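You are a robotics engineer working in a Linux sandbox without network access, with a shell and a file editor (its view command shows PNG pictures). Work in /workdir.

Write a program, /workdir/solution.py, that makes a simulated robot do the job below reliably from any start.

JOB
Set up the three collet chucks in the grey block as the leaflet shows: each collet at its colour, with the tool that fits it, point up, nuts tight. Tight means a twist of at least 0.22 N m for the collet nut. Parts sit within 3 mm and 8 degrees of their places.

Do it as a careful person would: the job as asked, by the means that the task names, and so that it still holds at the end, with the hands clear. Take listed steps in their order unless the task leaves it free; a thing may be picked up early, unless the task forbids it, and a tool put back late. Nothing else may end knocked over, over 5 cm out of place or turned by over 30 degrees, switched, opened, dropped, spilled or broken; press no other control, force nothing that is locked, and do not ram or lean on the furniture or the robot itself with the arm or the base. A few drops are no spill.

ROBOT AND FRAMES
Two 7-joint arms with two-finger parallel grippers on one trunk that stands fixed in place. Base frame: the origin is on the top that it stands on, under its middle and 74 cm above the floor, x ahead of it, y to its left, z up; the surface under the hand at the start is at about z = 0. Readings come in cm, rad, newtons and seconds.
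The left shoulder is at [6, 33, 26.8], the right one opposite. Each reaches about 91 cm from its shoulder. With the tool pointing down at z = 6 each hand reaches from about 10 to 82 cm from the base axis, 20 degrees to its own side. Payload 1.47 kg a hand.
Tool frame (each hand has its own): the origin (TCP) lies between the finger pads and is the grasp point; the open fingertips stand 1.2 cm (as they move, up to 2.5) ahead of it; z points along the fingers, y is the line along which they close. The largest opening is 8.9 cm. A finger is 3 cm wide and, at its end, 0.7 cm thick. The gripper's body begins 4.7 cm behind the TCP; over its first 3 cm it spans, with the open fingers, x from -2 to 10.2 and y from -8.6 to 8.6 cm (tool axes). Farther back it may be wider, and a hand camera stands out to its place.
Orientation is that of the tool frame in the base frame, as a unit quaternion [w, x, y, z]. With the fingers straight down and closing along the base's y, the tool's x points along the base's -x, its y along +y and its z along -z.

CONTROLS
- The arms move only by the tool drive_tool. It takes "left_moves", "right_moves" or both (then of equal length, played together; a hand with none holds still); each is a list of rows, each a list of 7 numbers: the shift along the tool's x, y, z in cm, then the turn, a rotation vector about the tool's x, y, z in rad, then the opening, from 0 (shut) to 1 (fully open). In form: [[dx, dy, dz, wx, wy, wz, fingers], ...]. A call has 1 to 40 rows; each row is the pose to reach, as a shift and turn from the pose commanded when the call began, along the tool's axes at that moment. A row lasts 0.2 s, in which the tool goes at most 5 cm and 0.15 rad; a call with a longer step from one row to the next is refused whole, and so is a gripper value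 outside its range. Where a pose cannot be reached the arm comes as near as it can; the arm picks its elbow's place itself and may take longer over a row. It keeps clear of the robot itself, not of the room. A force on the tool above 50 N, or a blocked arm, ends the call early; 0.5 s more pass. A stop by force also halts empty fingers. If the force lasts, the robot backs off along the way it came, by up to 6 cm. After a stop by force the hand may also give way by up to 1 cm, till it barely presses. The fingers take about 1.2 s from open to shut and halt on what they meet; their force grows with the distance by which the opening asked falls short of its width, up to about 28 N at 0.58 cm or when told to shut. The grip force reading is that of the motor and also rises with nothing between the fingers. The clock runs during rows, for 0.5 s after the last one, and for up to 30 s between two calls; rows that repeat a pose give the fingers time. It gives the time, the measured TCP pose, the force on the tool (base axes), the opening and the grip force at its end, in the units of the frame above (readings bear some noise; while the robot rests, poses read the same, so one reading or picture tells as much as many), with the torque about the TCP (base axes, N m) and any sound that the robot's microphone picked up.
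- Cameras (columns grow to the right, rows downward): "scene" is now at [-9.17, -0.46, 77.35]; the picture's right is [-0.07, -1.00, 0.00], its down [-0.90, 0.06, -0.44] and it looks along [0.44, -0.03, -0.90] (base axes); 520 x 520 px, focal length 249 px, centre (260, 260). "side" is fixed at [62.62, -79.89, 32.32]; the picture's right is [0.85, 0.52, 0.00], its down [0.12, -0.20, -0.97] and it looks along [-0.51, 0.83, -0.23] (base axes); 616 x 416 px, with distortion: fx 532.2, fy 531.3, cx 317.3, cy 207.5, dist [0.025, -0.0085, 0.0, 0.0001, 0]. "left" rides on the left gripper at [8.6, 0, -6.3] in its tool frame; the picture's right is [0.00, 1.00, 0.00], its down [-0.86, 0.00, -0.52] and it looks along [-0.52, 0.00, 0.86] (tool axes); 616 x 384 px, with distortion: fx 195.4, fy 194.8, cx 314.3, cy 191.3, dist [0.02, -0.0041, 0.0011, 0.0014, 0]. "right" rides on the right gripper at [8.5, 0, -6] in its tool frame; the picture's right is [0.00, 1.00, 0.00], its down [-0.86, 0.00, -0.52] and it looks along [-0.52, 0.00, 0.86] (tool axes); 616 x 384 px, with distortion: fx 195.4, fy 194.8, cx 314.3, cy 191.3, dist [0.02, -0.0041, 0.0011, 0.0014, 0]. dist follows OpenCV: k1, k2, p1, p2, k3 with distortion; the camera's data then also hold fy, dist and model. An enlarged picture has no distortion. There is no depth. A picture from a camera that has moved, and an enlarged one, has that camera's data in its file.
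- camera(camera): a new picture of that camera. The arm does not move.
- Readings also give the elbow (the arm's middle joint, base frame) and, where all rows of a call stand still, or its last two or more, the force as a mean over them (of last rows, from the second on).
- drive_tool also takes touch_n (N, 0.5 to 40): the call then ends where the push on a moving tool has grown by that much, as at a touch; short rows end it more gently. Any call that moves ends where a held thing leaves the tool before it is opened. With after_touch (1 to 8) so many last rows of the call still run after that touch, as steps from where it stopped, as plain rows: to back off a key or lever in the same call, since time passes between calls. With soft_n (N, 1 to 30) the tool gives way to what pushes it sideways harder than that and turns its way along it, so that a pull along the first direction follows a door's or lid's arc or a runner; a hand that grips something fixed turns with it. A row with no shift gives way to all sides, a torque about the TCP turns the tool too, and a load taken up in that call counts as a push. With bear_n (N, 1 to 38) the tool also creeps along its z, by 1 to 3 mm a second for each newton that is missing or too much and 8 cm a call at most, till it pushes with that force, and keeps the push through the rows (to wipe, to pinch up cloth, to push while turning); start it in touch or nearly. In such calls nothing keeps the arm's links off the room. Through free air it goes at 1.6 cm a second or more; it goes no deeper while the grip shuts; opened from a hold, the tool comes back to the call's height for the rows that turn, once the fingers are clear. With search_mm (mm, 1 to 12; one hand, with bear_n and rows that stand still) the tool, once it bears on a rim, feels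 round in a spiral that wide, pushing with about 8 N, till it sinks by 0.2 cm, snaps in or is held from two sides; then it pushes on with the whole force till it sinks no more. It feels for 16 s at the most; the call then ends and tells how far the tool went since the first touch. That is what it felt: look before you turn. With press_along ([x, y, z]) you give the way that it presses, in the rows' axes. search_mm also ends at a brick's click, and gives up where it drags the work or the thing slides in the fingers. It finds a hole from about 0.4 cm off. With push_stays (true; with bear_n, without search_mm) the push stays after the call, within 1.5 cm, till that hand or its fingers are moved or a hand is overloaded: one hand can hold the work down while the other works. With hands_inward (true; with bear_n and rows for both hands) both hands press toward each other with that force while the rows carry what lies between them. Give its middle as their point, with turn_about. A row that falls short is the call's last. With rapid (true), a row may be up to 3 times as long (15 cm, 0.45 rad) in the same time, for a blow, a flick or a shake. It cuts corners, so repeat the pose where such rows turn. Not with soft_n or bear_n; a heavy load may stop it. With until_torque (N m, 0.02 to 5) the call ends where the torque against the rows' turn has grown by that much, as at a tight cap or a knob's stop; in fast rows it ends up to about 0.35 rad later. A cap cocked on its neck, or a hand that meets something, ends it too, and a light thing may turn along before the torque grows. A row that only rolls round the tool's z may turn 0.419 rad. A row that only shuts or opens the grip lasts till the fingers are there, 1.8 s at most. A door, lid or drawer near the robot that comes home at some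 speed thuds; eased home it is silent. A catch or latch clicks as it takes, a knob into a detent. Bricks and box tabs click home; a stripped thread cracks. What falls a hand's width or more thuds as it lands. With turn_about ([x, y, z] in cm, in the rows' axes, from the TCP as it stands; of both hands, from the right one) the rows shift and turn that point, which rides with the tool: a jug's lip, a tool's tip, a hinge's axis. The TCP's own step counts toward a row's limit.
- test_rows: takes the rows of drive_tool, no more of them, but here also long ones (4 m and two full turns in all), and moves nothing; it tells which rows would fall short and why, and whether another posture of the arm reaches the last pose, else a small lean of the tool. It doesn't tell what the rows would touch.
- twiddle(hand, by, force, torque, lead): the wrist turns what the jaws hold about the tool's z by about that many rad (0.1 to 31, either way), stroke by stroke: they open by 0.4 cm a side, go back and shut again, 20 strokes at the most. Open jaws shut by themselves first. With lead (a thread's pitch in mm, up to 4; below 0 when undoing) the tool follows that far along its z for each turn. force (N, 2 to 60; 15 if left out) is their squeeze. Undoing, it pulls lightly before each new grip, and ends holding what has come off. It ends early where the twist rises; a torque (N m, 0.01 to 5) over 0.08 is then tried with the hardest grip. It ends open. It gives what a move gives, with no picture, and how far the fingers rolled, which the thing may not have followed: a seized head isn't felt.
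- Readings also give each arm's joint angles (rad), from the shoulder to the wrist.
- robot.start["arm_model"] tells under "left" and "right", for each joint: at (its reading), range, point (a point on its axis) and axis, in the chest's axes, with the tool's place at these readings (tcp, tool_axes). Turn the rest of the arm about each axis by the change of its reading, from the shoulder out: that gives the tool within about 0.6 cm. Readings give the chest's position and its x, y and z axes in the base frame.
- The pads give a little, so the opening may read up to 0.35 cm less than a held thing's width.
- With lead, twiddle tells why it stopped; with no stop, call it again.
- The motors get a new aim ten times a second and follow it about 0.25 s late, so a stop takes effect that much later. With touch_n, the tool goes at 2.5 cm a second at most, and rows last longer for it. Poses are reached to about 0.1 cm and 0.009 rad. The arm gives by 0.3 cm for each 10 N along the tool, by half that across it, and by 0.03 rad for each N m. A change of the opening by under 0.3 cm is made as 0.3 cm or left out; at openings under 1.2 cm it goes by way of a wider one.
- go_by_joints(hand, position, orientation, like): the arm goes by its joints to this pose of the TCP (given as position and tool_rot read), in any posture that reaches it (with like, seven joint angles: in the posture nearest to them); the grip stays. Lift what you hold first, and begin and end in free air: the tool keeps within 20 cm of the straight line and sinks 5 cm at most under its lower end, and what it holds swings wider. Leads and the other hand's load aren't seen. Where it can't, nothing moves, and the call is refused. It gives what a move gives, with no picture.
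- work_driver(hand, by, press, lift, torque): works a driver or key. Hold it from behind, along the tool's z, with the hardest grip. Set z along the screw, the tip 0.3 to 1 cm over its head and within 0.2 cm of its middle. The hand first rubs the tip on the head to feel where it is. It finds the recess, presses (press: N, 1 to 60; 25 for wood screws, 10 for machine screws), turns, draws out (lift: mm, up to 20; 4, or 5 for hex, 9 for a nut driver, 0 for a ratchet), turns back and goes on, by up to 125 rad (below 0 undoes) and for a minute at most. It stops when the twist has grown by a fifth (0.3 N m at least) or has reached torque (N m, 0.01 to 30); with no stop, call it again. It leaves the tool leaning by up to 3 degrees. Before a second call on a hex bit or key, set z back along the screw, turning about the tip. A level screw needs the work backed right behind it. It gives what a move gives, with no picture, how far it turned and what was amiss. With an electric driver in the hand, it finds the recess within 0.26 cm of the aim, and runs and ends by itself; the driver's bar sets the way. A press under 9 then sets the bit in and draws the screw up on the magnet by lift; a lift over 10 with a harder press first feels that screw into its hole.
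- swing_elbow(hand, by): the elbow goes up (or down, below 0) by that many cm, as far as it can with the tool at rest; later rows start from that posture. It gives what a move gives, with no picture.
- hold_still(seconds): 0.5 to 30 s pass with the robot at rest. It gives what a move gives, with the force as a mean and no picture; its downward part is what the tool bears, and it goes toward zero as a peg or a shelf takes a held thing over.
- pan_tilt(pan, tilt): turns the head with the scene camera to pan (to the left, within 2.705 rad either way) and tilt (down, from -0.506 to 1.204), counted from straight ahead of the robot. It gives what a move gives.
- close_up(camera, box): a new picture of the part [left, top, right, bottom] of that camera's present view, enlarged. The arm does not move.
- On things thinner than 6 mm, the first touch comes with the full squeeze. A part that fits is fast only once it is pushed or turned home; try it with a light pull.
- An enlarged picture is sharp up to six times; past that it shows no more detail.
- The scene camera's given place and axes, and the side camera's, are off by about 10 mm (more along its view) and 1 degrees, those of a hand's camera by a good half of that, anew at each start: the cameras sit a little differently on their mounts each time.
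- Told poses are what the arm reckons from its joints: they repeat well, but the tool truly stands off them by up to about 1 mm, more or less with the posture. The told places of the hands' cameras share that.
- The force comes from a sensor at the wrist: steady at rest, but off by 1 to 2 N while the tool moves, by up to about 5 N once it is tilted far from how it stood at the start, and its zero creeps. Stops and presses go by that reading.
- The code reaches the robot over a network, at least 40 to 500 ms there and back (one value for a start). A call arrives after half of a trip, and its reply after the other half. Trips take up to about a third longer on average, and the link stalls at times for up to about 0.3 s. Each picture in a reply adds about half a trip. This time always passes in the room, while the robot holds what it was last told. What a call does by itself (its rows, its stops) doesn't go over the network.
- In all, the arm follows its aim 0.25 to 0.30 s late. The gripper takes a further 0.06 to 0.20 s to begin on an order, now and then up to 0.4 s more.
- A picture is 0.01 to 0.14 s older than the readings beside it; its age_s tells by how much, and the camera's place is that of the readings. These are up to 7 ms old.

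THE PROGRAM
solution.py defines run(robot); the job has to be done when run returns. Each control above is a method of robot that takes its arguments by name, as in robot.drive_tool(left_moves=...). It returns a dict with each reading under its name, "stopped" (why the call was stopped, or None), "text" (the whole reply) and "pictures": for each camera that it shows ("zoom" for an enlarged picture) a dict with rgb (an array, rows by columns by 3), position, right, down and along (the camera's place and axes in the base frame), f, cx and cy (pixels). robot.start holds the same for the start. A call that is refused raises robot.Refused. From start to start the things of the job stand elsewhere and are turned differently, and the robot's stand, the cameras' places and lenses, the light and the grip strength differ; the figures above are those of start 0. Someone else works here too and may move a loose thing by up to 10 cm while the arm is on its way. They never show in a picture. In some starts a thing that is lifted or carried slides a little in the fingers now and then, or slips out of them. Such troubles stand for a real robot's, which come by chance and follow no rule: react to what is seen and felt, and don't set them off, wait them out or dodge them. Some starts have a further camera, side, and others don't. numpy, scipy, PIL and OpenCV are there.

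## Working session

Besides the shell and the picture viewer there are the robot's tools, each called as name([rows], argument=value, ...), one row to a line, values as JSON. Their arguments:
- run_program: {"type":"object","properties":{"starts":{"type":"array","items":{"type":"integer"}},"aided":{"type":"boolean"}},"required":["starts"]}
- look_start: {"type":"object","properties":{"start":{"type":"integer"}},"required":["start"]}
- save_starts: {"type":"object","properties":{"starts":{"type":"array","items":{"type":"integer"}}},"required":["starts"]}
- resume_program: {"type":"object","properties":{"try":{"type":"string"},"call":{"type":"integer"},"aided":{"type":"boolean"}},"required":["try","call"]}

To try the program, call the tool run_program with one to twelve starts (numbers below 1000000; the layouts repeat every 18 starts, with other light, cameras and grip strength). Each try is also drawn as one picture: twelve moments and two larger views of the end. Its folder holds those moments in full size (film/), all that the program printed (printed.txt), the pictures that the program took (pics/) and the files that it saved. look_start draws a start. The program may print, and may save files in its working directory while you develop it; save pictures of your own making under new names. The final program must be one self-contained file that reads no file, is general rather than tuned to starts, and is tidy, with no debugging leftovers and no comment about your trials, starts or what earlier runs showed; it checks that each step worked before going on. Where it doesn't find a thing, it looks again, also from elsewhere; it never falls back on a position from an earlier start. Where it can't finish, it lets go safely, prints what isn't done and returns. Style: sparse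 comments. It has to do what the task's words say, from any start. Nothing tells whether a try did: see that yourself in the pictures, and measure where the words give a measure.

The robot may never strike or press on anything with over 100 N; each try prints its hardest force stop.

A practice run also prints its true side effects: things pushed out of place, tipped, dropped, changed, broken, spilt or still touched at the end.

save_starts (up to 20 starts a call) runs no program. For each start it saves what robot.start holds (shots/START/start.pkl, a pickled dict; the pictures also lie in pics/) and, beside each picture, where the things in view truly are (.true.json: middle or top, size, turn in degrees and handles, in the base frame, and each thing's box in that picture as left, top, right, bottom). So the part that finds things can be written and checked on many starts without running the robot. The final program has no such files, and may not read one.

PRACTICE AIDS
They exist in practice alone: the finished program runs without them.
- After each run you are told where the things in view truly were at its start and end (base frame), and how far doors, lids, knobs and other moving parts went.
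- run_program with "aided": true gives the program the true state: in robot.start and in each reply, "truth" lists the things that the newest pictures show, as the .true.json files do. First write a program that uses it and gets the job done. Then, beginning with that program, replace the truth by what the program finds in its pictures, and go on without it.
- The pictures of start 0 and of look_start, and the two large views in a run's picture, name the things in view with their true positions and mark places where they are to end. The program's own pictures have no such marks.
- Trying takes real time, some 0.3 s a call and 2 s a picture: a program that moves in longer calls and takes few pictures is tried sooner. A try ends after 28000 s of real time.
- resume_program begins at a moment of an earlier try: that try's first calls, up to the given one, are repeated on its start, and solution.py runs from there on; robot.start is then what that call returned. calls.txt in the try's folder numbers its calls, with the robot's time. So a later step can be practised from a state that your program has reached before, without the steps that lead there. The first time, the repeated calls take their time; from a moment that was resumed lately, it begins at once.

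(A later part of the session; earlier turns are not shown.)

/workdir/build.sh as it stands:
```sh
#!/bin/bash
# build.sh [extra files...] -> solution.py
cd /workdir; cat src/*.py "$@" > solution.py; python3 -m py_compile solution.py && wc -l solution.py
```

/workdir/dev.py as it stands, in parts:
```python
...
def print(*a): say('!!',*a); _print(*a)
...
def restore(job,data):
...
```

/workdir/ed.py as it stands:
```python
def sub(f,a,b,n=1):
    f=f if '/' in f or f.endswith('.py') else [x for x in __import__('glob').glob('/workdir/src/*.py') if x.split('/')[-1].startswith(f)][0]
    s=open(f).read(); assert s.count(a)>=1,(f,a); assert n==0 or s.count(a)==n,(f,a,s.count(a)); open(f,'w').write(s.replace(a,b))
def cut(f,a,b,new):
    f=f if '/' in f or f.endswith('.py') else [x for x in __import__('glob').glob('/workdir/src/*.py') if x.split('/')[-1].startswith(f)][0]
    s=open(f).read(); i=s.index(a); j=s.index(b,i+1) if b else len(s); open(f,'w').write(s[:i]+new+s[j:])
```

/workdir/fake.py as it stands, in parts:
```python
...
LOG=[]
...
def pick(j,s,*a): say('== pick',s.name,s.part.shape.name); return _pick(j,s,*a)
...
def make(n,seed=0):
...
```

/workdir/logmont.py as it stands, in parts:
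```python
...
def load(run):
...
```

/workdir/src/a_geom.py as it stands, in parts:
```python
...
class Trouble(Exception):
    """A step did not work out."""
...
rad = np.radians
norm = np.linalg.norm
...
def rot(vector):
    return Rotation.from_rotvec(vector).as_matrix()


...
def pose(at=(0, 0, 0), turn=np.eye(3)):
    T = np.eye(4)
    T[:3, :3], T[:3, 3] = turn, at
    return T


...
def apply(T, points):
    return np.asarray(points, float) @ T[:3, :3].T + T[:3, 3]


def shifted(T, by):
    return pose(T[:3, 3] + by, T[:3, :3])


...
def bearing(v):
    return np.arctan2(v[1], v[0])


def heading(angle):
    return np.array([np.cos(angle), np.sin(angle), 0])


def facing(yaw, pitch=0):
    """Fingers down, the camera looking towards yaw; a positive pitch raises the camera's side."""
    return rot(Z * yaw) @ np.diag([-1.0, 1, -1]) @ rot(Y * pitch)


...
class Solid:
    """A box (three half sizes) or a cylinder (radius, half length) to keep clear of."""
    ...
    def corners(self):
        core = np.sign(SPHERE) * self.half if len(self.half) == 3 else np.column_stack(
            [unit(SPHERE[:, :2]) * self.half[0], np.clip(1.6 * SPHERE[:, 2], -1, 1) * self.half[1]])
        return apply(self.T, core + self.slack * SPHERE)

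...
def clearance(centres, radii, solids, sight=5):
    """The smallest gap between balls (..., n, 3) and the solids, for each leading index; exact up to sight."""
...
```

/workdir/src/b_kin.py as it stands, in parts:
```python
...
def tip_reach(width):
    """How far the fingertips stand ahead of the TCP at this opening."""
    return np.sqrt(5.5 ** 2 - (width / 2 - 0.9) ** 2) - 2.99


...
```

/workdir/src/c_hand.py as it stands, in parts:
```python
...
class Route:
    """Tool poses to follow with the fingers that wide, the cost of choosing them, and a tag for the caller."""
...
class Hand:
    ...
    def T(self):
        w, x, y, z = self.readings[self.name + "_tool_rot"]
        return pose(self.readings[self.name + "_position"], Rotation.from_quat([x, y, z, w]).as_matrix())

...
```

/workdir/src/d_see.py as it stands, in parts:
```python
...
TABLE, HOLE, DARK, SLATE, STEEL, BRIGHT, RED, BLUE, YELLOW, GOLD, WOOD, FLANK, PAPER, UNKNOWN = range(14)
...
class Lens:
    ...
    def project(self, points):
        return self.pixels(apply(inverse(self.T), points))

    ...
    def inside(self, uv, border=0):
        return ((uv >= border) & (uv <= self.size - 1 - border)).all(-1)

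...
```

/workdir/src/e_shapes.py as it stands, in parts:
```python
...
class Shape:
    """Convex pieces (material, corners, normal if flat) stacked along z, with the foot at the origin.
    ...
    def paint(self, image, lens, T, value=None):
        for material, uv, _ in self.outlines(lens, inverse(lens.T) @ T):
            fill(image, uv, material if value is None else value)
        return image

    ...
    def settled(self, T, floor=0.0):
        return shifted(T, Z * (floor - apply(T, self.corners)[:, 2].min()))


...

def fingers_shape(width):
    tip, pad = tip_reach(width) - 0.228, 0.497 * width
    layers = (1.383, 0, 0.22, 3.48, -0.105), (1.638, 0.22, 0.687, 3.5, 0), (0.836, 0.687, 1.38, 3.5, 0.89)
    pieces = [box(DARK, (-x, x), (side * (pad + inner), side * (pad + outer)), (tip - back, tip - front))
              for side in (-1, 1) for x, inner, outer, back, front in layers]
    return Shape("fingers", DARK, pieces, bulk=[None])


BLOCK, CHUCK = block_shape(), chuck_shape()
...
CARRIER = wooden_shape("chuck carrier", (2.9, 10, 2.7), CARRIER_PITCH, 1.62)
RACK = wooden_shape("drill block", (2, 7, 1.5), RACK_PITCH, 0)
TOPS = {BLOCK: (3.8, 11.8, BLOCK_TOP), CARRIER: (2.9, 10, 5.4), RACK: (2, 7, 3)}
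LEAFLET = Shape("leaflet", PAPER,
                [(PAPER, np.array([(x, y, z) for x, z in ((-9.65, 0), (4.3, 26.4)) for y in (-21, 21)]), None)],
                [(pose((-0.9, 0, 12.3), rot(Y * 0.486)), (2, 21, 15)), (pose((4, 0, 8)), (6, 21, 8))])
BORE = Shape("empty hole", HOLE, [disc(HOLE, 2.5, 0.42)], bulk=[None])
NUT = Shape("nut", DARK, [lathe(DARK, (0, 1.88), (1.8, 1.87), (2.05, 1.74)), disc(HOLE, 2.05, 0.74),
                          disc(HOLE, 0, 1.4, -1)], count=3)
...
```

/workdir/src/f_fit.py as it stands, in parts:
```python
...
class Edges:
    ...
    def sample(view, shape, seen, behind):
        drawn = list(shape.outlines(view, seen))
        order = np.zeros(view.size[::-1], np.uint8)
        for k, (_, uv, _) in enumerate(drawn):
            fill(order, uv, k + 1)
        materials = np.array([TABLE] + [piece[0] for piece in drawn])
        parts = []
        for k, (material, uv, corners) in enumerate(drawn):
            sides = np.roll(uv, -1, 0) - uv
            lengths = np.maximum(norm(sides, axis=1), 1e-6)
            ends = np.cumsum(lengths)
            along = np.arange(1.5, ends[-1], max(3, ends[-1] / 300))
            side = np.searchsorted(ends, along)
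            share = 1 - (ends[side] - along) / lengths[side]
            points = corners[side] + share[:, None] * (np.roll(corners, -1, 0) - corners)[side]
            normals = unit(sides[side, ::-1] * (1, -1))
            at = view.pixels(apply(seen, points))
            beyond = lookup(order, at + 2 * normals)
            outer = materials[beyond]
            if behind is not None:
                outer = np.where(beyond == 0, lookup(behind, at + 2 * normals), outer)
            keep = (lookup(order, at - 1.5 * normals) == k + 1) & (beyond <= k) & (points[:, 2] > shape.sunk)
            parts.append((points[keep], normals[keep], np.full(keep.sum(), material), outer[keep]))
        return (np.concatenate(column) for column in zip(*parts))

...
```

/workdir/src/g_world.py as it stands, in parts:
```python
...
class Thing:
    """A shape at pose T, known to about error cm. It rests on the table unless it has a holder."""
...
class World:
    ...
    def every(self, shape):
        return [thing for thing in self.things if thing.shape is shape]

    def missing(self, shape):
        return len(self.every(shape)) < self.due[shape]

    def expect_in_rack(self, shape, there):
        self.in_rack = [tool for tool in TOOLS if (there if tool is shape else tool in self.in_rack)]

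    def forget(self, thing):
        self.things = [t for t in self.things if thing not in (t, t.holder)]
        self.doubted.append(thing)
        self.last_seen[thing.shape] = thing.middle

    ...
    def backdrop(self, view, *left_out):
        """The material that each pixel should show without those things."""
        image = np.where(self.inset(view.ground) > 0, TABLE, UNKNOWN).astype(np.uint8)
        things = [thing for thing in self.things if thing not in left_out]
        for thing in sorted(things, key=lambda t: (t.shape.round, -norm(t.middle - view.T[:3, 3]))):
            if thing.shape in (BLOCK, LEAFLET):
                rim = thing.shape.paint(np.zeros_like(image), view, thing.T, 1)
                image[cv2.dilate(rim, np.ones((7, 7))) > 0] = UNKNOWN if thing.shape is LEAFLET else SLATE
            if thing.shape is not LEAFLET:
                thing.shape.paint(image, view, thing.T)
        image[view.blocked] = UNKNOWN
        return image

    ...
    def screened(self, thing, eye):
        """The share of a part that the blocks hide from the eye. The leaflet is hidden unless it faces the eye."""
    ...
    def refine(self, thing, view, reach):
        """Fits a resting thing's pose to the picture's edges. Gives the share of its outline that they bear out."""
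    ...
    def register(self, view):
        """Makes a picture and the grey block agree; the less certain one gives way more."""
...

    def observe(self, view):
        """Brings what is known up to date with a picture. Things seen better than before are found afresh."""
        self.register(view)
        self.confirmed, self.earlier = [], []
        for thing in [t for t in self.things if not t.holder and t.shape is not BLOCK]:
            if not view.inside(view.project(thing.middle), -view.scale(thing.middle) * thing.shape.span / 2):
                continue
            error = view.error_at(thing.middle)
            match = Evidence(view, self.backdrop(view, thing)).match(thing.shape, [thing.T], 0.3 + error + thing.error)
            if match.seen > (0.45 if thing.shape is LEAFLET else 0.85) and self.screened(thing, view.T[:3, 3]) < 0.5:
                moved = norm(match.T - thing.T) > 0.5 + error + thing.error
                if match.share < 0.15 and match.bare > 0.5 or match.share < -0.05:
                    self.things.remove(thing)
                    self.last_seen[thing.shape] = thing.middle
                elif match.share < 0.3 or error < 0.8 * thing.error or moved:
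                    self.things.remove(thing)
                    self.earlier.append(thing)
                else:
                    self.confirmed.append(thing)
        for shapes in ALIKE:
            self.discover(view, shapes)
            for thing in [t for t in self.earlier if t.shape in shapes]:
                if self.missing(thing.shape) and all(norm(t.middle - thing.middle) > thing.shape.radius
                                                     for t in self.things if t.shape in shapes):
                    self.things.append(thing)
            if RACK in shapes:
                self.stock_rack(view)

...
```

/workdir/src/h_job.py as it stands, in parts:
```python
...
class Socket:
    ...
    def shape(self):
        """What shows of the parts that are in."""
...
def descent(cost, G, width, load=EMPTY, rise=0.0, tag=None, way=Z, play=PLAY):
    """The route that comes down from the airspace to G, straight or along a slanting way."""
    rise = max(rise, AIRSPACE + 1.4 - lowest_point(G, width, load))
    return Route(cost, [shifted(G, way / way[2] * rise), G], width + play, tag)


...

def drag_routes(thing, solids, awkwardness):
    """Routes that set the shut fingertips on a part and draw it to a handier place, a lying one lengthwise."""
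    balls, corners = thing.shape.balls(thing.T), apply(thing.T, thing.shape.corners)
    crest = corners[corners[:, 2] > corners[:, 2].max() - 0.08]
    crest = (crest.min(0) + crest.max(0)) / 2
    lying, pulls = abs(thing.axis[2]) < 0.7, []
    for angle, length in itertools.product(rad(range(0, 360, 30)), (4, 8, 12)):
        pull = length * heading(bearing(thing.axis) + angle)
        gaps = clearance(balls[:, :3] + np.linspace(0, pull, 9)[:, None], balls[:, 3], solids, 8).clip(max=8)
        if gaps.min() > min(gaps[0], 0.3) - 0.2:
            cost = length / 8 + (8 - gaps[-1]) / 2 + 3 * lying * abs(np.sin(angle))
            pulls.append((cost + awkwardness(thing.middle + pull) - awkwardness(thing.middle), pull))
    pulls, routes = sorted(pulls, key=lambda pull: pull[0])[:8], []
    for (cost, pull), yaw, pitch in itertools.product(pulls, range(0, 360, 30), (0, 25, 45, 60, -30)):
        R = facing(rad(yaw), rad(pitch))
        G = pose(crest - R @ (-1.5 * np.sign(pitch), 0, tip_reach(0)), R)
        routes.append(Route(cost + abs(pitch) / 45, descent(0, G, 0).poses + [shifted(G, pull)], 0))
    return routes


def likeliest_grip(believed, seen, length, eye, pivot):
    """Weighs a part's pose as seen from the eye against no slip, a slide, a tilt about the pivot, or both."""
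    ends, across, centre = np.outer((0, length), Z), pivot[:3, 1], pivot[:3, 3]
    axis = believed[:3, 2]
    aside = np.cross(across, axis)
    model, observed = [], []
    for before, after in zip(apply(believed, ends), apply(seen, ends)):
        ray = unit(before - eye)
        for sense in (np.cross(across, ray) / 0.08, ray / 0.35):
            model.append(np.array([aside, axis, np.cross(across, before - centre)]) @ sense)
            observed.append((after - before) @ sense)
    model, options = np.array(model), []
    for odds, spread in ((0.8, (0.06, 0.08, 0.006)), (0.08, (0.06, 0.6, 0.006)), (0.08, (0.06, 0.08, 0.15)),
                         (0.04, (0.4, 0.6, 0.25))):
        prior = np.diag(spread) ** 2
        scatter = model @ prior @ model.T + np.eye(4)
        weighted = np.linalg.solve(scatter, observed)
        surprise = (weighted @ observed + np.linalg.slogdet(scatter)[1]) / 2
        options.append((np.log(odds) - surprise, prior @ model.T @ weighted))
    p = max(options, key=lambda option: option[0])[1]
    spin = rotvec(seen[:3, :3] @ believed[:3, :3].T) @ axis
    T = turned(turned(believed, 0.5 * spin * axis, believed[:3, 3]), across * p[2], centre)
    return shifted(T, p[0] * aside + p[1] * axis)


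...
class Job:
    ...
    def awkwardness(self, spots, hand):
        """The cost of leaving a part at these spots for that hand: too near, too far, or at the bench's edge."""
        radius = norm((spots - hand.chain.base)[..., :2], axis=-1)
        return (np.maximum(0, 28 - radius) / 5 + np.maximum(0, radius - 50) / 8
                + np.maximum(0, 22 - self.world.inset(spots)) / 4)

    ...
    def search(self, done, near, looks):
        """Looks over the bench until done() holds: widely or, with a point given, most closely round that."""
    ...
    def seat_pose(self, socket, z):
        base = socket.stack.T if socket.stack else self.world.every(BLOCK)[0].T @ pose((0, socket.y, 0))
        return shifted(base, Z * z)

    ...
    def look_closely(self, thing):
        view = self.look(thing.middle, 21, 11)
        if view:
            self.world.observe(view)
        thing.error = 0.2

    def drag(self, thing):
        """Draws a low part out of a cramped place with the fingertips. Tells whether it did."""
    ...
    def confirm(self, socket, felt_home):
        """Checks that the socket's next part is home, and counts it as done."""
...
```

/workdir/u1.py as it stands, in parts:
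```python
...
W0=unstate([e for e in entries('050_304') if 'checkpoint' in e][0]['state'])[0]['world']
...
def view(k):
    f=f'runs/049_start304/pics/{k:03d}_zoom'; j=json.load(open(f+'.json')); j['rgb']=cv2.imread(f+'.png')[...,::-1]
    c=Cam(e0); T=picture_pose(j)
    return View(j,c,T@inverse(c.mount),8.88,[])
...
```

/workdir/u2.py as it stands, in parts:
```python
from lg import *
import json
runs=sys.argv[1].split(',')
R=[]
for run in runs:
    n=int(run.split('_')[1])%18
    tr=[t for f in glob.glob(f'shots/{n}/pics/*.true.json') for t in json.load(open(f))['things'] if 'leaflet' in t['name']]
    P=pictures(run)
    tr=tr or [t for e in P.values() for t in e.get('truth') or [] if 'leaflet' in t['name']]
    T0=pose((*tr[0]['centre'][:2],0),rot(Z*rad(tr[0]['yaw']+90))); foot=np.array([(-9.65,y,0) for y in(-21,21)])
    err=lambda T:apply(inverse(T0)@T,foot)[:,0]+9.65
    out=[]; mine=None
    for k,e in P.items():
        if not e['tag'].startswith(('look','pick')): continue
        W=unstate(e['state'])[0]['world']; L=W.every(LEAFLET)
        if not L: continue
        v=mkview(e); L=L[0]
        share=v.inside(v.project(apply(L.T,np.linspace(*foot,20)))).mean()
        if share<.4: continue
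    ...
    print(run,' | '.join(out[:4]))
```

View /workdir/v/a.png

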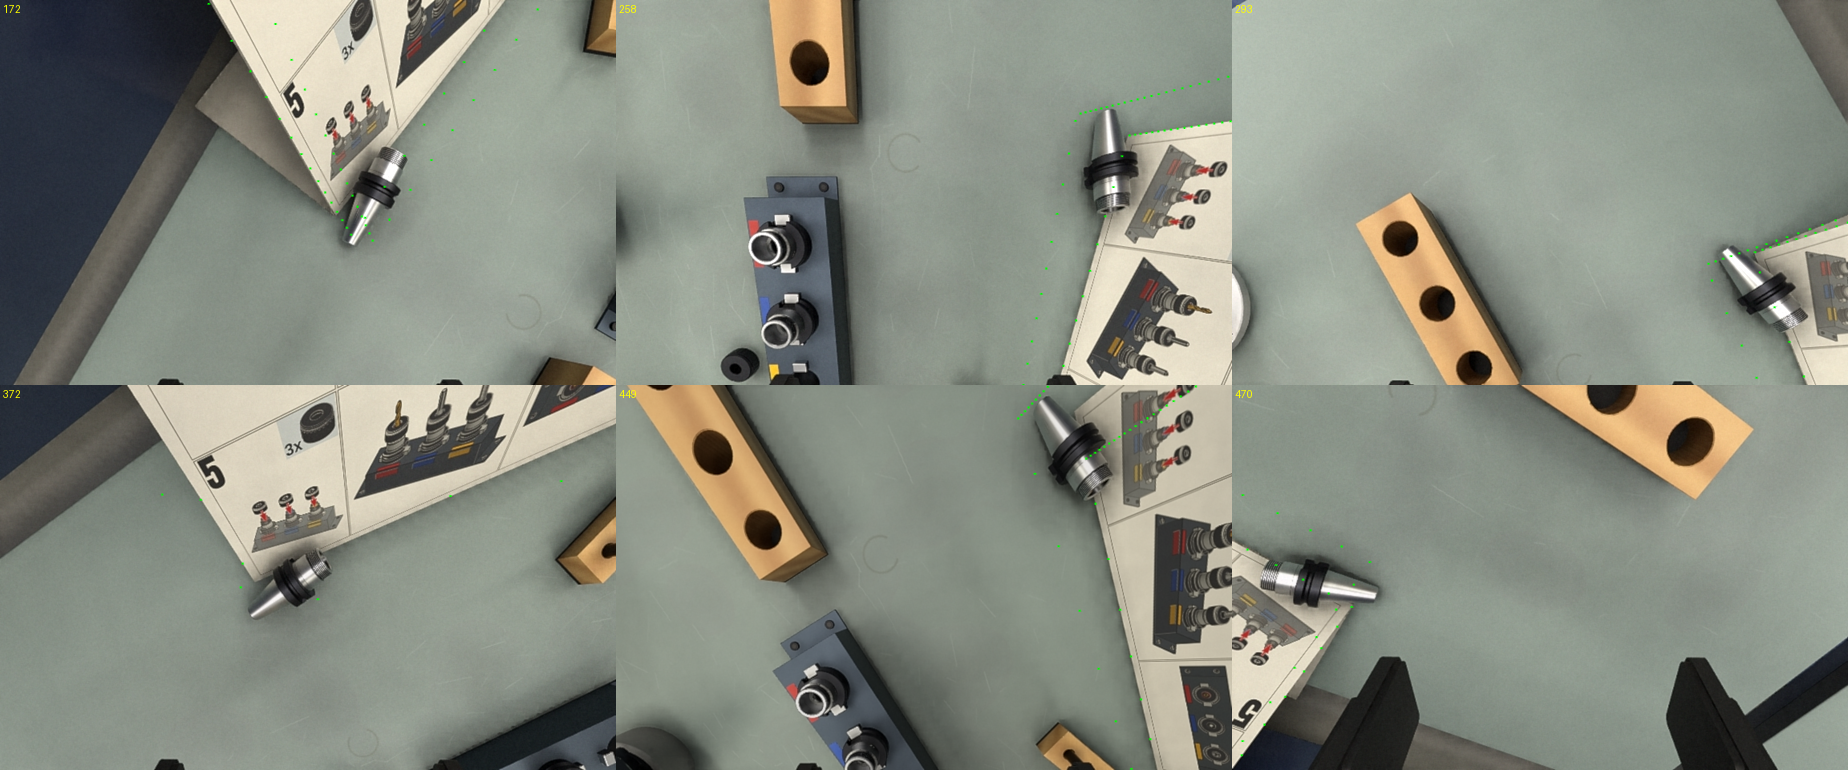

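```bash
cd /workdir; cat ed.py; cat sab.py; cat > e1.py <<'EOF'
from ed import *
sub('e_','''LEAFLET = Shape("leaflet", PAPER,
                [(PAPER, np.array([(x, y, z) for x, z in ((-9.65, 0), (4.3, 26.4)) for y in (-21, 21)]), None)],
                [(pose((-0.9, 0, 12.3), rot(Y * 0.486)), (2, 21, 15)), (pose((4, 0, 8)), (6, 21, 8))])
''','''LEAFLET, PRINT = sheet_shape("leaflet", 0), sheet_shape("leaflet above its foot", 4)
''')
sub('e_','''def fingers_shape(width):''','''def sheet_shape(name, low):
    sheet = np.array([(0.528 * z - 9.65, y, z) for z in (low, 26.4) for y in (-21, 21)])
    return Shape(name, PAPER, [(PAPER, sheet, None)],
                 [(pose((-0.9, 0, 12.3), rot(Y * 0.486)), (2, 21, 15)), (pose((4, 0, 8)), (6, 21, 8))])


def fingers_shape(width):''')
sub('g_','''            if thing.shape in (BLOCK, LEAFLET):
                rim = thing.shape.paint(np.zeros_like(image), view, thing.T, 1)
                image[cv2.dilate(rim, np.ones((7, 7))) > 0] = UNKNOWN if thing.shape is LEAFLET else SLATE
            if thing.shape is not LEAFLET:
                thing.shape.paint(image, view, thing.T)
''','''            if thing.shape is BLOCK:
                image[area(BLOCK, thing.T)] = SLATE
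            thing.shape.paint(image, view, thing.T)
            if thing.shape is LEAFLET:
                image[area(PRINT if self.fallen else LEAFLET, thing.T)] = UNKNOWN
''')
sub('g_','''        """The material that each pixel should show without those things."""
''','''        """The material that each pixel should show without those things. Fallen parts may lie at the leaflet."""
        def area(shape, T):
            return cv2.dilate(shape.paint(np.zeros_like(image), view, T, 1), np.ones((7, 7))) > 0

''')
sub('g_','''    def observe(self, view):
        """Brings what is known up to date with a picture. Things seen better than before are found afresh."""
        self.register(view)
''','''    def follow_leaflet(self, view):
        """Fits the leaflet anew if the picture shows its foot; a fallen part may have pushed it."""
        for leaflet in self.every(LEAFLET):
            known, foot = leaflet.T, apply(leaflet.T, np.linspace(*LEAFLET.corners[:2], 20))
            if view.inside(view.project(foot)).mean() > 0.3 and not self.screened(leaflet, view.T[:3, 3]):
                if max(self.refine(leaflet, view, reach) for reach in (6, 2)) < 0.6:
                    leaflet.T = known

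    def observe(self, view):
        """Brings what is known up to date with a picture. Things seen better than before are found afresh."""
        self.register(view)
        if self.fallen:
            self.follow_leaflet(view)
''')
EOF
python3 e1.py; cat > u4.py <<'EOF'
from u1 import *
ks=[int(f.split('/')[-1][:3]) for f in sorted(glob.glob('runs/049_start304/pics/*_zoom.json'))]
for k in (172,183,225,258,293,310,328,372,386,397,449,470,494,500):
    v=view(k); W=World(); W.things=[Thing(t.shape,t.T,t.error) for t in W0.things if t.shape in(BLOCK,LEAFLET,RACK,CARRIER)]
    for s in W.due: W.due[s]=1 if s in (BLOCK,LEAFLET,CHUCK,RACK,CARRIER) else 0
    W.fallen={CHUCK}; W.in_rack=[]
    L=W.every(LEAFLET)[0]; foot=apply(L.T,np.linspace(*LEAFLET.corners[:2],20)); sh=v.inside(v.project(foot)).mean()
    W.observe(v)
    print(k,sh,[(t.shape.name,t.middle.round(1).tolist(),round(np.degrees(bearing(t.T[:,0]))),round(t.support,2)) for t in W.things if t.shape in(LEAFLET,CHUCK)])
EOF
python3 u4.py | tail -14
```

```text
def sub(f,a,b,n=1):
    f=f if '/' in f or f.endswith('.py') else [x for x in __import__('glob').glob('/workdir/src/*.py') if x.split('/')[-1].startswith(f)][0]
    s=open(f).read(); assert s.count(a)>=1,(f,a); assert n==0 or s.count(a)==n,(f,a,s.count(a)); open(f,'w').write(s.replace(a,b))
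def cut(f,a,b,new):
    f=f if '/' in f or f.endswith('.py') else [x for x in __import__('glob').glob('/workdir/src/*.py') if x.split('/')[-1].startswith(f)][0]
    s=open(f).read(); i=s.index(a); j=s.index(b,i+1) if b else len(s); open(f,'w').write(s[:i]+new+s[j:])
_run2=run
def run(robot):
    rng=np.random.default_rng(int(robot.start['pictures']['right']['rgb'].sum()))
    SABOTAGE.extend((('red','blue','yellow')[rng.integers(3)],k) for k in range(4))
    _run2(robot)
172 0.7 [('leaflet', [60.8, -12.6, 13.2], -5, 0.0)]
183 1.0 [('leaflet', [60.8, -12.6, 13.2], -5, 0.0)]
225 0.7 [('leaflet', [60.8, -12.6, 13.2], -5, 0.0)]
258 0.7 [('leaflet', [65.3, -14.7, 13.2], -7, 0.0), ('chuck', [58.3, 4.4, 2.3], -107, np.float64(0.59))]
293 0.35 [('leaflet', [64.0, -13.9, 13.2], -6, 0.0), ('chuck', [58.0, 4.8, 2.2], -80, np.float64(0.59))]
310 0.6 [('leaflet', [65.5, -14.5, 13.2], -8, 0.0), ('chuck', [59.1, 4.3, 2.3], -76, np.float64(0.48))]
328 0.95 [('leaflet', [65.1, -14.1, 13.2], -9, np.float64(0.56)), ('chuck', [58.4, 3.8, 2.3], -170, np.float64(0.54))]
372 0.85 [('leaflet', [60.8, -12.6, 13.2], -5, 0.0)]
386 0.55 [('leaflet', [60.8, -12.6, 13.2], -5, 0.0)]
397 1.0 [('leaflet', [60.8, -12.6, 13.2], -5, 0.0)]
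449 0.95 [('leaflet', [60.8, -12.6, 13.2], -5, 0.0)]
470 0.3 [('leaflet', [60.8, -12.6, 13.2], -5, 0.0)]
494 0.9 [('leaflet', [60.8, -12.6, 13.2], -5, 0.0)]
500 0.85 [('leaflet', [64.3, -13.2, 13.2], -9, 0.0), ('chuck', [57.8, 6.0, 2.3], -76, np.float64(0.72))]
```

```bash
cd /workdir; python3 - <<'EOF'
from ed import *
sub('f_','along = np.arange(1.5, ends[-1], max(3, ends[-1] / 300))','along = np.arange(1.5, ends[-1], np.clip(ends[-1] / 300, 3, 12))')
sub('u4.py',"round(np.degrees(bearing(t.T[:,0])))","round(np.degrees(bearing(t.T[:,0 if t.shape is LEAFLET else 2])))")
EOF
python3 u4.py | tail -14; python3 u2.py 050_304,048_436,048_437,048_439,048_440,048_441,048_442,048_443,048_446,048_453
```

```text
172 0.7 [('leaflet', [60.8, -12.6, 13.2], -5, 0.0)]
183 1.0 [('leaflet', [60.8, -12.6, 13.2], -5, 0.0)]
225 0.7 [('leaflet', [60.8, -12.6, 13.2], -5, 0.0)]
258 0.7 [('leaflet', [65.3, -14.7, 13.2], -7, 0.0), ('chuck', [58.3, 4.4, 2.3], -88, np.float64(0.59))]
293 0.35 [('leaflet', [65.1, -14.2, 13.2], -6, 0.0), ('chuck', [58.1, 5.1, 2.2], -76, np.float64(0.5))]
310 0.6 [('leaflet', [65.5, -14.5, 13.2], -8, 0.0), ('chuck', [59.1, 4.3, 2.3], -95, np.float64(0.48))]
328 0.95 [('leaflet', [65.1, -14.1, 13.2], -9, np.float64(0.52)), ('chuck', [58.4, 3.8, 2.3], -88, np.float64(0.54))]
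372 0.85 [('leaflet', [64.3, -13.8, 13.2], -7, 0.0)]
386 0.55 [('leaflet', [60.8, -12.6, 13.2], -5, 0.0)]
397 1.0 [('leaflet', [60.8, -12.6, 13.2], -5, 0.0)]
449 0.95 [('leaflet', [60.8, -12.6, 13.2], -5, 0.0)]
470 0.3 [('leaflet', [60.8, -12.6, 13.2], -5, 0.0)]
494 0.9 [('leaflet', [60.8, -12.6, 13.2], -5, 0.0)]
500 0.85 [('leaflet', [64.3, -13.1, 13.2], -9, 0.0), ('chuck', [57.8, 6.0, 2.3], -89, np.float64(0.72))]
050_304 p11 in0.5 scr0 [-2.3  1.2]->[0.  0.3] 1.00 | p22 in0.9 scr0 [-2.3  1.2]->[0.2 0.4] 1.00 | p23 in0.7 scr0 [-2.3  1.2]->[0.3 0.5] 0.58 | p41 in0.9 scr0 [-2.3  1.2]->[-0.1  0.1] 1.00
048_436 p7 in0.8 scr1 [0.1 0.3]->[0.  0.1] 0.57 | p9 in0.6 scr1 [0.1 0.3]->[-0.4 -0.1] 0.66 | p25 in0.6 scr1 [0.1 0.3]->[ 0.4 -0.5] 0.49 | p49 in0.8 scr0 [0.1 0.3]->[0.3 0.5] 0.96
048_437 p16 in0.6 scr0 [ 1.6 -0.4]->[-0.2  0.2] 1.00 | p17 in0.5 scr0 [ 1.6 -0.4]->[-0.1  0.2] 1.00 | p36 in0.7 scr0 [ 1.6 -0.4]->[-0.3  0.7] 0.98 | p37 in0.5 scr0 [ 1.6 -0.4]->[-0.1  0.3] 1.00
048_439 p15 in0.8 scr0 [ 2.  -0.7]->[0.8 0.5] 1.00 | p40 in0.4 scr1 [ 2.  -0.7]->[-0.3  3.1] 0.88 | p48 in0.4 scr0 [ 2.  -0.7]->[-0.  2.] 0.90
048_440 p25 in0.6 scr0 [ 2.3 -0.9]->[ 0.5 -0. ] 1.00 | p37 in0.8 scr0 [ 2.3 -0.9]->[0.3 0. ] 1.00 | p42 in0.7 scr0 [ 2.3 -0.9]->[ 0.4 -0.4] 0.97 | p43 in0.5 scr0 [ 2.3 -0.9]->[ 0.3 -0.1] 0.90
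048_441 p15 in0.9 scr0 [0.1 0.1]->[0.5 0.6] 1.00 | p19 in0.5 scr0 [0.1 0.1]->[0.1 0.2] 0.99 | p29 in0.4 scr0 [0.1 0.1]->[0.6 0.8] 0.45 | p42 in0.6 scr0 [0.1 0.1]->[-0.2  1.2] 0.94
048_442 p9 in0.5 scr0 [0.2 0.1]->[-0.3 -0.1] 0.96 | p10 in1.0 scr1 [0.2 0.1]->[ 1.7 -0.1] 0.37 | p12 in0.9 scr0 [0.2 0.1]->[0.1 0.1] 1.00 | p36 in0.8 scr0 [0.2 0.1]->[0.3 0.1] 1.00
048_443 p5 in0.6 scr0 [-0.1  0.2]->[0.2 0.6] 1.00 | p7 in0.9 scr1 [-0.1  0.2]->[-0.2  0.1] 0.61 | p13 in0.9 scr1 [-0.1  0.2]->[-1.3  3. ] 0.48 | p15 in0.8 scr0 [-0.1  0.2]->[-0.1  0.2] 0.00
048_446 p14 in0.8 scr1 [ 1.5 -0.4]->[-0.2  0.1] 0.87 | p38 in0.7 scr0 [ 1.5 -0.4]->[0.1 0.2] 1.00 | p42 in0.5 scr0 [ 1.5 -0.4]->[-0.   0.4] 1.00 | p46 in0.5 scr0 [ 1.5 -0.4]->[-0.1 -0. ] 1.00
048_453 p7 in0.5 scr0 [0.3 0.3]->[0.2 0.2] 1.00 | p32 in0.8 scr0 [0.3 0.3]->[1.2 1. ] 0.94 | p36 in0.7 scr0 [0.3 0.3]->[0.2 0.2] 1.00 | p37 in0.5 scr0 [0.3 0.3]->[0.2 0.3] 1.00
```

```bash
cd /workdir; cat > t10.py <<'EOF'
# parts lying against the leaflet: python3 t10.py LAYOUT GIVES
from fake import *
import fake
World.forget=lambda j,t:None
_sol=Thing.solids
def case(n,stage,y,flip,give,push):
    r,j=make(n); L=j.world.every(LEAFLET)[0]; L.T=shifted(L.T,X*push)
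    Thing.solids=lambda s,doubt=1.0:[Solid(s.T @ T, half, min(s.error, doubt)-give*(s.shape is LEAFLET)) for T, half in s.shape.bulk]
    k=2
    for s in j.sockets:
        for st in range(stage+(j.sockets.index(s)<k)):
            t=j.world.every(s.part.shape)[0]; t.holder=s; t.T=j.seat_pose(s,s.part.seat); j.world.expect_in_rack(t.shape,False); j.confirm(s,True)
    sh=j.sockets[k].part.shape; t=j.world.every(sh)[0]; t.holder=None; t.error=.2; j.world.expect_in_rack(sh,False)
    R=rot(X*flip*np.pi/2) if sh is not NUT else np.eye(3)
    T=sh.settled(pose(turn=R)); T=shifted(T,((-9.65-(0.6 if sh is not NUT else 1)*sh.radius,y,0)-apply(T,sh.middle))*(1,1,0)); t.T=L.T@T
    LOG.clear(); t0=time.time()
    try: j.pick(j.sockets[k]); res='OK'
    except Trouble as e: res=str(e)
    print(sh.name,y,flip,'give',give,res,round(time.time()-t0),[l for l in LOG if 'FAILED' not in l and '==' not in l][-1:],flush=True)
n=int(sys.argv[1])
for stage in eval(sys.argv[3]):
  for y,flip in ((19,-1),(8,1),(0,-1)):
    for give in eval(sys.argv[2]): case(n,stage,y,flip,give,3)
EOF
(timeout 550 python3 t10.py 16 0,1,2 0, > /tmp/o1 2>&1 &); timeout 550 python3 t10.py 16 0,1 1,2,3; cat /tmp/o1
```

```text
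yellow collet 19 -1 give 0 the yellow collet could not be gripped where it was 2 ['go look left [56.8 12.2 13.6] yaw 90 pitch 15 cost 0.8 J6 1.0 0.3s']
yellow collet 19 -1 give 1 the yellow collet could not be gripped where it was 2 ['go look left [56.8 12.2 13.6] yaw 90 pitch 15 cost 0.8 J6 0.8 0.3s']
yellow collet 8 1 give 0 the yellow collet could not be gripped where it was 2 ['go look right [ 53.3 -11.3  13.7] yaw -120 pitch 15 cost 0.8 J6 0.6 0.3s']
yellow collet 8 1 give 1 the yellow collet could not be gripped where it was 2 ['go look right [ 53.3 -11.3  13.7] yaw -120 pitch 15 cost 0.8 J6 0.6 0.3s']
yellow collet 0 -1 give 0 the yellow collet could not be gripped where it was 2 ['go look right [ 53.3 -19.3  13.7] yaw -120 pitch 15 cost 0.8 J6 0.6 0.3s']
yellow collet 0 -1 give 1 the yellow collet could not be gripped where it was 2 ['go look right [ 53.3 -19.3  13.7] yaw -120 pitch 15 cost 0.8 J6 0.6 0.3s']
black tap 19 -1 give 0 the black tap could not be gripped where it was 2 ['go look left [57.1 12.2 13.2] yaw 90 pitch 15 cost 0.8 J6 1.0 0.2s']
black tap 19 -1 give 1 OK 4 ['!! go approach right [57.   9.6  2.7] yaw 90 pitch 0 cost 5.2 J6 1.2 3.1s']
black tap 8 1 give 0 the black tap could not be gripped where it was 2 ['go look right [ 53.6 -11.3  13.3] yaw -120 pitch 15 cost 0.8 J6 0.6 0.2s']
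black tap 8 1 give 1 the black tap could not be gripped where it was 2 ['go look right [ 53.6 -11.3  13.3] yaw -120 pitch 15 cost 0.8 J6 0.6 0.2s']
black tap 0 -1 give 0 the black tap could not be gripped where it was 2 ['go look right [ 53.6 -19.3  13.3] yaw -120 pitch 15 cost 0.8 J6 0.6 0.2s']
black tap 0 -1 give 1 the black tap could not be gripped where it was 2 ['go look right [ 53.6 -19.3  13.3] yaw -120 pitch 15 cost 0.8 J6 0.6 0.2s']
nut 19 -1 give 0 OK 1 ['go approach right [55.5  5.5  2.9] yaw -0 pitch 0 cost 0.5 J6 1.1 0.5s']
nut 19 -1 give 1 OK 1 ['go approach right [55.5  5.5  2.9] yaw -0 pitch 0 cost 0.1 J6 1.1 0.7s']
nut 8 1 give 0 OK 1 ['go approach right [55.5 -5.5  2.9] yaw -0 pitch 0 cost 0.5 J6 1.0 0.7s']
nut 8 1 give 1 OK 1 ['go approach right [55.5 -5.5  2.9] yaw -15 pitch 0 cost 0.1 J6 1.0 0.6s']
nut 0 -1 give 0 OK 1 ['go approach right [ 55.5 -13.5   2.9] yaw -0 pitch 0 cost 0.5 J6 1.0 0.7s']
nut 0 -1 give 1 OK 1 ['go approach right [ 55.5 -13.5   2.9] yaw -15 pitch 0 cost 0.1 J6 1.0 0.5s']
chuck 19 -1 give 0 OK 16 ['go approach left [56.  10.8  2.7] yaw 90 pitch 60 cost 3.5 J6 1.2 4.9s']
chuck 19 -1 give 1 OK 2 ['!! go approach left [55.7  3.8  3.6] yaw 90 pitch -0 cost 5.7 J6 0.7 0.4s']
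chuck 19 -1 give 2 OK 4 ['go approach right [56.   7.2  3.5] yaw -90 pitch -10 cost 2.9 J6 1.4 4.1s']
chuck 8 1 give 0 the chuck could not be gripped where it was 2 ['go look right [ 52.6 -11.3  14.8] yaw -120 pitch 15 cost 0.8 J6 0.6 0.2s']
chuck 8 1 give 1 OK 2 ['!! go approach right [55.7 -3.8  3.6] yaw -90 pitch -0 cost 5.7 J6 0.7 0.4s']
chuck 8 1 give 2 OK 3 ['go approach right [55.8 -8.   3.6] yaw -80 pitch 39 cost 2.9 J6 0.7 3.1s']
```

```bash
cd /workdir; cat x_drag.py; cat > e2.py <<'EOF'
from ed import *
cut('h_','def drag_routes(','def likeliest_grip(','''def drag_routes(thing, solids, awkwardness):
    """Routes that set the shut fingertips on a part and draw it to a handier place, a lying one lengthwise.

    A lying chuck is too heavy for that; it is rolled a little way under the fingers' flat ends."""
    balls, corners = thing.shape.balls(thing.T), apply(thing.T, thing.shape.corners)
    crest = corners[corners[:, 2] > corners[:, 2].max() - 0.08]
    crest = (crest.min(0) + crest.max(0)) / 2
    if thing.shape is CHUCK:
        angles, lengths, yaws, pitches = (90, 270), (2.7,), (0, 180), (0,)
    else:
        angles, lengths, yaws, pitches = range(0, 360, 30), (4, 8, 12), range(0, 360, 30), (0, 25, 45, 60, -30)
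    lying, pulls = abs(thing.axis[2]) < 0.7, []
    for angle, length in itertools.product(rad(angles), lengths):
        pull = length * heading(bearing(thing.axis) + angle)
        gaps = clearance(balls[:, :3] + np.linspace(0, pull, 9)[:, None], balls[:, 3], solids, 8).clip(max=8)
        if gaps.min() > min(gaps[0], 0.3) - 0.2:
            cost = length / 8 + (8 - gaps[-1]) / 2 + 3 * lying * abs(np.sin(angle))
            pulls.append((cost + awkwardness(thing.middle + pull) - awkwardness(thing.middle), pull))
    pulls, routes = sorted(pulls, key=lambda pull: pull[0])[:8], []
    for (cost, pull), yaw, pitch in itertools.product(pulls, yaws, pitches):
        R = facing(bearing(pull) + rad(yaw), rad(pitch))
        G = pose(crest - R @ (-1.5 * np.sign(pitch), 0, tip_reach(0)), R)
        routes.append(Route(cost + abs(pitch) / 45, descent(0, G, 0).poses + [shifted(G, pull)], 0))
    return routes


''')
EOF
python3 e2.py; sed -n 120,140p dev.py
cat > x_roll.py <<'EOF'
def _do(job):
    w=job.world
    job.search(lambda: not any(w.missing(shape) for shape in w.due), None, 10)
    for k in range(3):
        t=next(t for t in w.every(CHUCK) if not t.upright)
        if t.error>.2: job.look_closely(t); t=next(t for t in w.every(CHUCK) if not t.upright)
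        a=t.middle; r=job.drag(t); t=next((t for t in w.every(CHUCK) if not t.upright),None)
        print('rolled',r,a,t and t.middle,t and t.axis)
Job.do=_do
EOF
./build.sh dev.py x_roll.py
```

```text
def do(job):
    w=job.world
    job.search(lambda: not any(w.missing(s) for s in w.due), None, 10)
    def dr(pickthing):
        t=pickthing(); job.look_closely(t); t=pickthing(); a=t.middle
        say('BEFORE',t.shape.name,[(x['centre'],x['tilt'],x['yaw']) for x in Dev.truth if TRUE.get(x['name']) is t.shape and norm(x['centre']-a)<3]); job.drag(t); say('EXPECTED',t.middle)
    def near(shape,p): return lambda:min(w.every(shape),key=lambda t:norm(t.middle-p))
    for shape in (NUT,COLLETS[1],COLLETS[2]): dr(near(shape,(32,-48,0)))
    dr(near(CHUCK,(28,5,0)))
    for k in (0,2):
        s=job.sockets[k]; s.filled=2
        try: job.pick(s); job.free_hand(s)
        except Trouble as e: print(e); continue
        dr(near(TOOLS[k],(0,0,0)))
Job.do=do
_dv=Hand.drive
def dv(h,poses,**o):
    r=_dv(h,poses,**o)
    if 'bear_n' in o: say('BEAR',r,h.T[:3,3],h.readings[h.name+'_ft_force'],poses[-1][:3,3])
    return r
Hand.drive=dv
        h.robot.drive_tool(**{h.name+'_moves':[[0]*6+[min(1,h.width/OPENING+.2)]]*3}); h.set_gap(0)
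    return _insert(job,socket)
Job.insert=insert
_run=run
def run(robot):
    for n in('left','right'):
        if n not in robot.start['pictures']: robot.start['pictures'][n]=robot.camera(camera=n)['pictures'][n]
    _run(Counted(robot)); say('end')
wrapf(Job,'drag',lambda r,j,t:say('DRAG',r,t.shape.name,[(x['name'],x['centre'],x['tilt']) for x in Dev.truth or [] if TRUE.get(x['name']) is t.shape]))
def resume(run,call,fills=99):
    global RESUME
    RESUME=(f'/workdir/runs/{run}/log.pkl',call); f=Job.fill; n=[0]
    def g(job,socket):
        n[0]+=1
        if n[0]>fills: raise Trouble('dev stop')
        return f(job,socket)
    Job.fill=g
2342 solution.py
```

run_program(starts=[450,454,464], aided=true)

```text
start 450: the program ran to its end; ended at 191 s after 98 calls; force stops 0; side effects: none; picture: runs/051_start450/film.png
truly, at the start (base frame, cm): collet chuck middle [14.3, 20.5, 4.8], turned -136.0 degrees; red collet middle [25.8, -27.1, 1.7], turned 135.0 degrees; gold drill middle [45.8, -33.2, 4.9], turned -95.0 degrees; collet chuck middle [22.0, 19.7, 4.8], turned 158.0 degrees; blue collet middle [19.3, -36.3, 1.7], turned 56.0 degrees; silver reamer middle [45.3, -37.9, 4.9], turned -95.0 degrees; collet chuck middle [20.7, 10.9, 2.2], turned 33.0 degrees; yellow collet middle [7.5, -14.3, 1.7], turned 96.0 degrees; black tap middle [46.2, -28.4, 4.9], turned -95.0 degrees; collet nut middle [17.9, -19.4, 1.0], turned 176.0 degrees; collet nut middle [37.6, -26.4, 1.0], turned 49.0 degrees; collet nut middle [28.3, -34.3, 1.0], turned -47.0 degrees; collet chuck leaflet middle [53.6, 1.2, 13.3], turned -106.0 degrees; chuck carrier block middle [30.5, 24.0, 2.7], turned -90.0 degrees; drill block middle [45.8, -33.2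, 1.5], turned -95.0 degrees
truly, at the end (base frame, cm): collet chuck middle [14.3, 20.5, 4.8], turned -136.0 degrees; red collet middle [25.8, -27.1, 1.7], turned 135.0 degrees; gold drill middle [45.8, -33.2, 4.9], turned -95.0 degrees; collet chuck middle [22.0, 19.7, 4.8], turned 158.0 degrees; blue collet middle [19.3, -36.3, 1.7], turned 56.0 degrees; silver reamer middle [45.3, -37.9, 4.9], turned -95.0 degrees; collet chuck middle [19.5, 10.4, 2.3], turned 43.0 degrees; yellow collet middle [7.5, -14.3, 1.7], turned 96.0 degrees; black tap middle [46.2, -28.4, 4.9], turned -95.0 degrees; collet nut middle [17.9, -19.4, 1.0], turned 176.0 degrees; collet nut middle [37.6, -26.4, 1.0], turned 49.0 degrees; collet nut middle [28.3, -34.3, 1.0], turned -47.0 degrees
rolled True [20.64 10.95  2.25] [21.56 11.76  2.25] [-0.51  0.81  0.29]
rolled True [21.48 11.71  2.27] [20.65 10.91  2.28] [-0.57  0.81  0.13]
rolled True [20.65 10.91  2.28] [19.62 10.41  2.3 ] [-0.67  0.74  0.01]
Not done: chuck at red, red collet at red, gold drill at red, nut at red, chuck at blue, blue collet at blue, silver reamer at blue, nut at blue, chuck at yellow, yellow collet at yellow, black tap at yellow, nut at yellow, tightening at red, tightening at blue, tightening at yellow.

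start 454: the program ran to its end; ended at 219 s after 106 calls; force stops 0; side effects: none; picture: runs/051_start454/film.png
truly, at the start (base frame, cm): collet chuck middle [47.1, 5.4, 4.8], turned 158.0 degrees; red collet middle [13.0, -49.7, 1.7], turned -122.0 degrees; gold drill middle [44.3, -54.2, 4.9], turned -103.0 degrees; collet chuck middle [28.6, 5.1, 2.2], turned -72.0 degrees; blue collet middle [35.0, -56.5, 1.7], turned 89.0 degrees; silver reamer middle [43.2, -58.9, 4.9], turned -103.0 degrees; collet chuck middle [26.4, -4.9, 2.2], turned 56.0 degrees; yellow collet middle [34.8, -41.6, 1.7], turned 64.0 degrees; black tap middle [45.3, -49.5, 4.9], turned -103.0 degrees; collet nut middle [17.5, -39.9, 1.0], turned -19.0 degrees; collet nut middle [31.9, -50.6, 1.0], turned -83.0 degrees; collet nut middle [40.4, -66.3, 1.0], turned -118.0 degrees; collet chuck leaflet middle [57.6, -23.9, 13.3], turned -92.0 degrees; drill block middle [44.3, -54.2, 1.5], turned -103.0 degrees; chuck carrier block middle [17.9, 7.5, 2.7], turned -68.0 degrees
truly, at the end (base frame, cm): collet chuck middle [47.1, 5.4, 4.8], turned 158.0 degrees; red collet middle [13.0, -49.7, 1.7], turned -122.0 degrees; gold drill middle [44.3, -54.2, 4.9], turned -103.0 degrees; collet chuck middle [28.4, 6.2, 2.2], turned -77.0 degrees; blue collet middle [35.0, -56.5, 1.7], turned 89.0 degrees; silver reamer middle [43.2, -58.9, 4.9], turned -103.0 degrees; collet chuck middle [25.1, -5.8, 2.1], turned 120.0 degrees; yellow collet middle [34.8, -41.6, 1.7], turned 64.0 degrees; black tap middle [45.3, -49.5, 4.9], turned -103.0 degrees; collet nut middle [17.5, -39.9, 1.0], turned -19.0 degrees; collet nut middle [31.9, -50.6, 1.0], turned -83.0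 degrees; collet nut middle [40.4, -66.3, 1.0], turned -118.0 degrees
rolled False [28.47  5.24  2.39] [26.23 -4.92  2.26] [ 0.65 -0.74  0.18]
rolled True [26.23 -4.92  2.26] [28.58  5.04  2.21] [0.96 0.03 0.28]
rolled True [28.58  5.04  2.21] [24.94 -5.89  2.26] [ 0.52 -0.84  0.19]
Not done: chuck at red, red collet at red, gold drill at red, nut at red, chuck at blue, blue collet at blue, silver reamer at blue, nut at blue, chuck at yellow, yellow collet at yellow, black tap at yellow, nut at yellow, tightening at red, tightening at blue, tightening at yellow.

start 464: the program ran to its end; ended at 154 s after 80 calls; force stops 0; side effects: none; picture: runs/051_start464/film.png
truly, at the start (base frame, cm): collet chuck middle [29.6, 32.9, 4.8], turned -85.0 degrees; red collet middle [8.2, -18.8, 1.7], turned -177.0 degrees; gold drill middle [39.0, -29.8, 4.9], turned -74.0 degrees; collet chuck middle [25.2, 23.4, 4.8], turned 27.0 degrees; blue collet middle [21.7, -36.0, 1.7], turned 90.0 degrees; silver reamer middle [40.4, -34.4, 4.9], turned -74.0 degrees; collet chuck middle [49.7, 5.5, 2.3], turned -59.0 degrees; yellow collet middle [18.9, -23.2, 1.7], turned -117.0 degrees; black tap middle [37.7, -25.1, 4.9], turned -74.0 degrees; collet nut middle [29.0, -29.0, 1.0], turned -134.0 degrees; collet nut middle [28.5, -41.3, 1.0], turned 25.0 degrees; collet nut middle [19.9, -45.2, 1.0], turned 112.0 degrees; chuck carrier block middle [42.0, 8.1, 2.7], turned -88.0 degrees; collet chuck leaflet middle [65.6, -12.7, 13.3], turned -90.0 degrees; drill block middle [39.0, -29.8, 1.5], turned -74.0 degrees
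truly, at the end (base frame, cm): collet chuck middle [29.6, 32.9, 4.8], turned -85.0 degrees; red collet middle [8.2, -18.8, 1.7], turned -177.0 degrees; gold drill middle [39.0, -29.8, 4.9], turned -74.0 degrees; collet chuck middle [25.2, 23.4, 4.8], turned 27.0 degrees; blue collet middle [21.7, -36.0, 1.7], turned 90.0 degrees; silver reamer middle [40.4, -34.4, 4.9], turned -74.0 degrees; collet chuck middle [51.9, 1.9, 2.2], turned 31.0 degrees; yellow collet middle [18.9, -23.2, 1.7], turned -117.0 degrees; black tap middle [37.7, -25.1, 4.9], turned -74.0 degrees; collet nut middle [29.0, -29.0, 1.0], turned -134.0 degrees; collet nut middle [28.5, -41.3, 1.0], turned 25.0 degrees; collet nut middle [19.9, -45.2, 1.0], turned 112.0 degrees
rolled True [49.74  5.51  2.29] [50.43  4.39  2.28] [0.86 0.5  0.12]
rolled True [50.49  4.36  2.3 ] [50.98  3.37  2.3 ] [0.86 0.51 0.01]
rolled True [50.98  3.37  2.3 ] [51.89  1.78  2.3 ] [0.86 0.51 0.01]
Not done: chuck at red, red collet at red, gold drill at red, nut at red, chuck at blue, blue collet at blue, silver reamer at blue, nut at blue, chuck at yellow, yellow collet at yellow, black tap at yellow, nut at yellow, tightening at red, tightening at blue, tightening at yellow.
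```

```bash
cd /workdir; cat > x_304.py <<'EOF'
_init2=Job.__init__
def init2(job,robot):
    _init2(job,robot)
    cps=[]
    with open('/workdir/runs/050_start304/log.pkl','rb') as f:
        try:
            while True:
                e=pickle.load(f)
                if 'checkpoint' in e: cps.append(e)
        except EOFError: pass
    own={h.name:(h.aim,h.opening) for h in job.hands}
    restore(job,cps[-1]['state']); cams={h.name:(h.camera.mount,h.camera.tint,h.camera.calibrated) for h in job.hands}
    restore(job,cps[0]['state']); job.parked=[]; job.hand=job.hands[0]
    for h in job.hands:
        h.aim,h.opening=own[h.name]; h.camera.mount,h.camera.tint,h.camera.calibrated=cams[h.name]
    w=job.world; t=min(w.every(CHUCK),key=lambda t:norm(t.middle-(26,7,2))); t.T=job.seat_pose(job.sockets[0],10); w.forget(t); w.fallen.add(CHUCK)
    f=Job.fill; n=[0]
    def g(job,socket):
        n[0]+=1
        if socket.filled>0: raise Trouble('dev stop')
        return f(job,socket)
    Job.fill=g
    job.search0=job.search; first=[1]
    def search(done,near,looks):
        if first: first.pop(); return True
        return Job.search(job,done,near,looks)
    del job.search0
    Job._s=Job.search
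    def s2(job,*a):
        if first: first.pop(); return True
        return Job._s(job,*a)
    Job.search=s2
Job.__init__=init2
EOF
./build.sh dev.py x_304.py; python3 - <<'EOF'
import json,glob,numpy as np
for k in (36,40,44,45,50,53,66,71,75,78):
    j=json.load(open(f'/workdir/runs/049_start304/pics/{k:03d}_zoom.json')); print(k,j['position'])
EOF
```

```text
2366 solution.py
36 [18.21, 6.84, 37.12]
40 [18.21, 6.84, 37.11]
44 [18.21, 6.84, 37.11]
45 [18.21, 6.84, 37.11]
50 [40.89, 6.21, 27.76]
53 [40.88, 6.09, 20.31]
66 [26.9, -10.98, 32.79]
71 [20.01, -14.73, 23.59]
75 [33.95, -14.81, 23.56]
78 [41.12, -2.57, 23.54]
```

```bash
cd /workdir; sed -i 's/norm(t.middle-(26,7,2))/norm(t.middle-(48,10,5))/' x_304.py; ./build.sh dev.py x_304.py
```

```text
2366 solution.py
```

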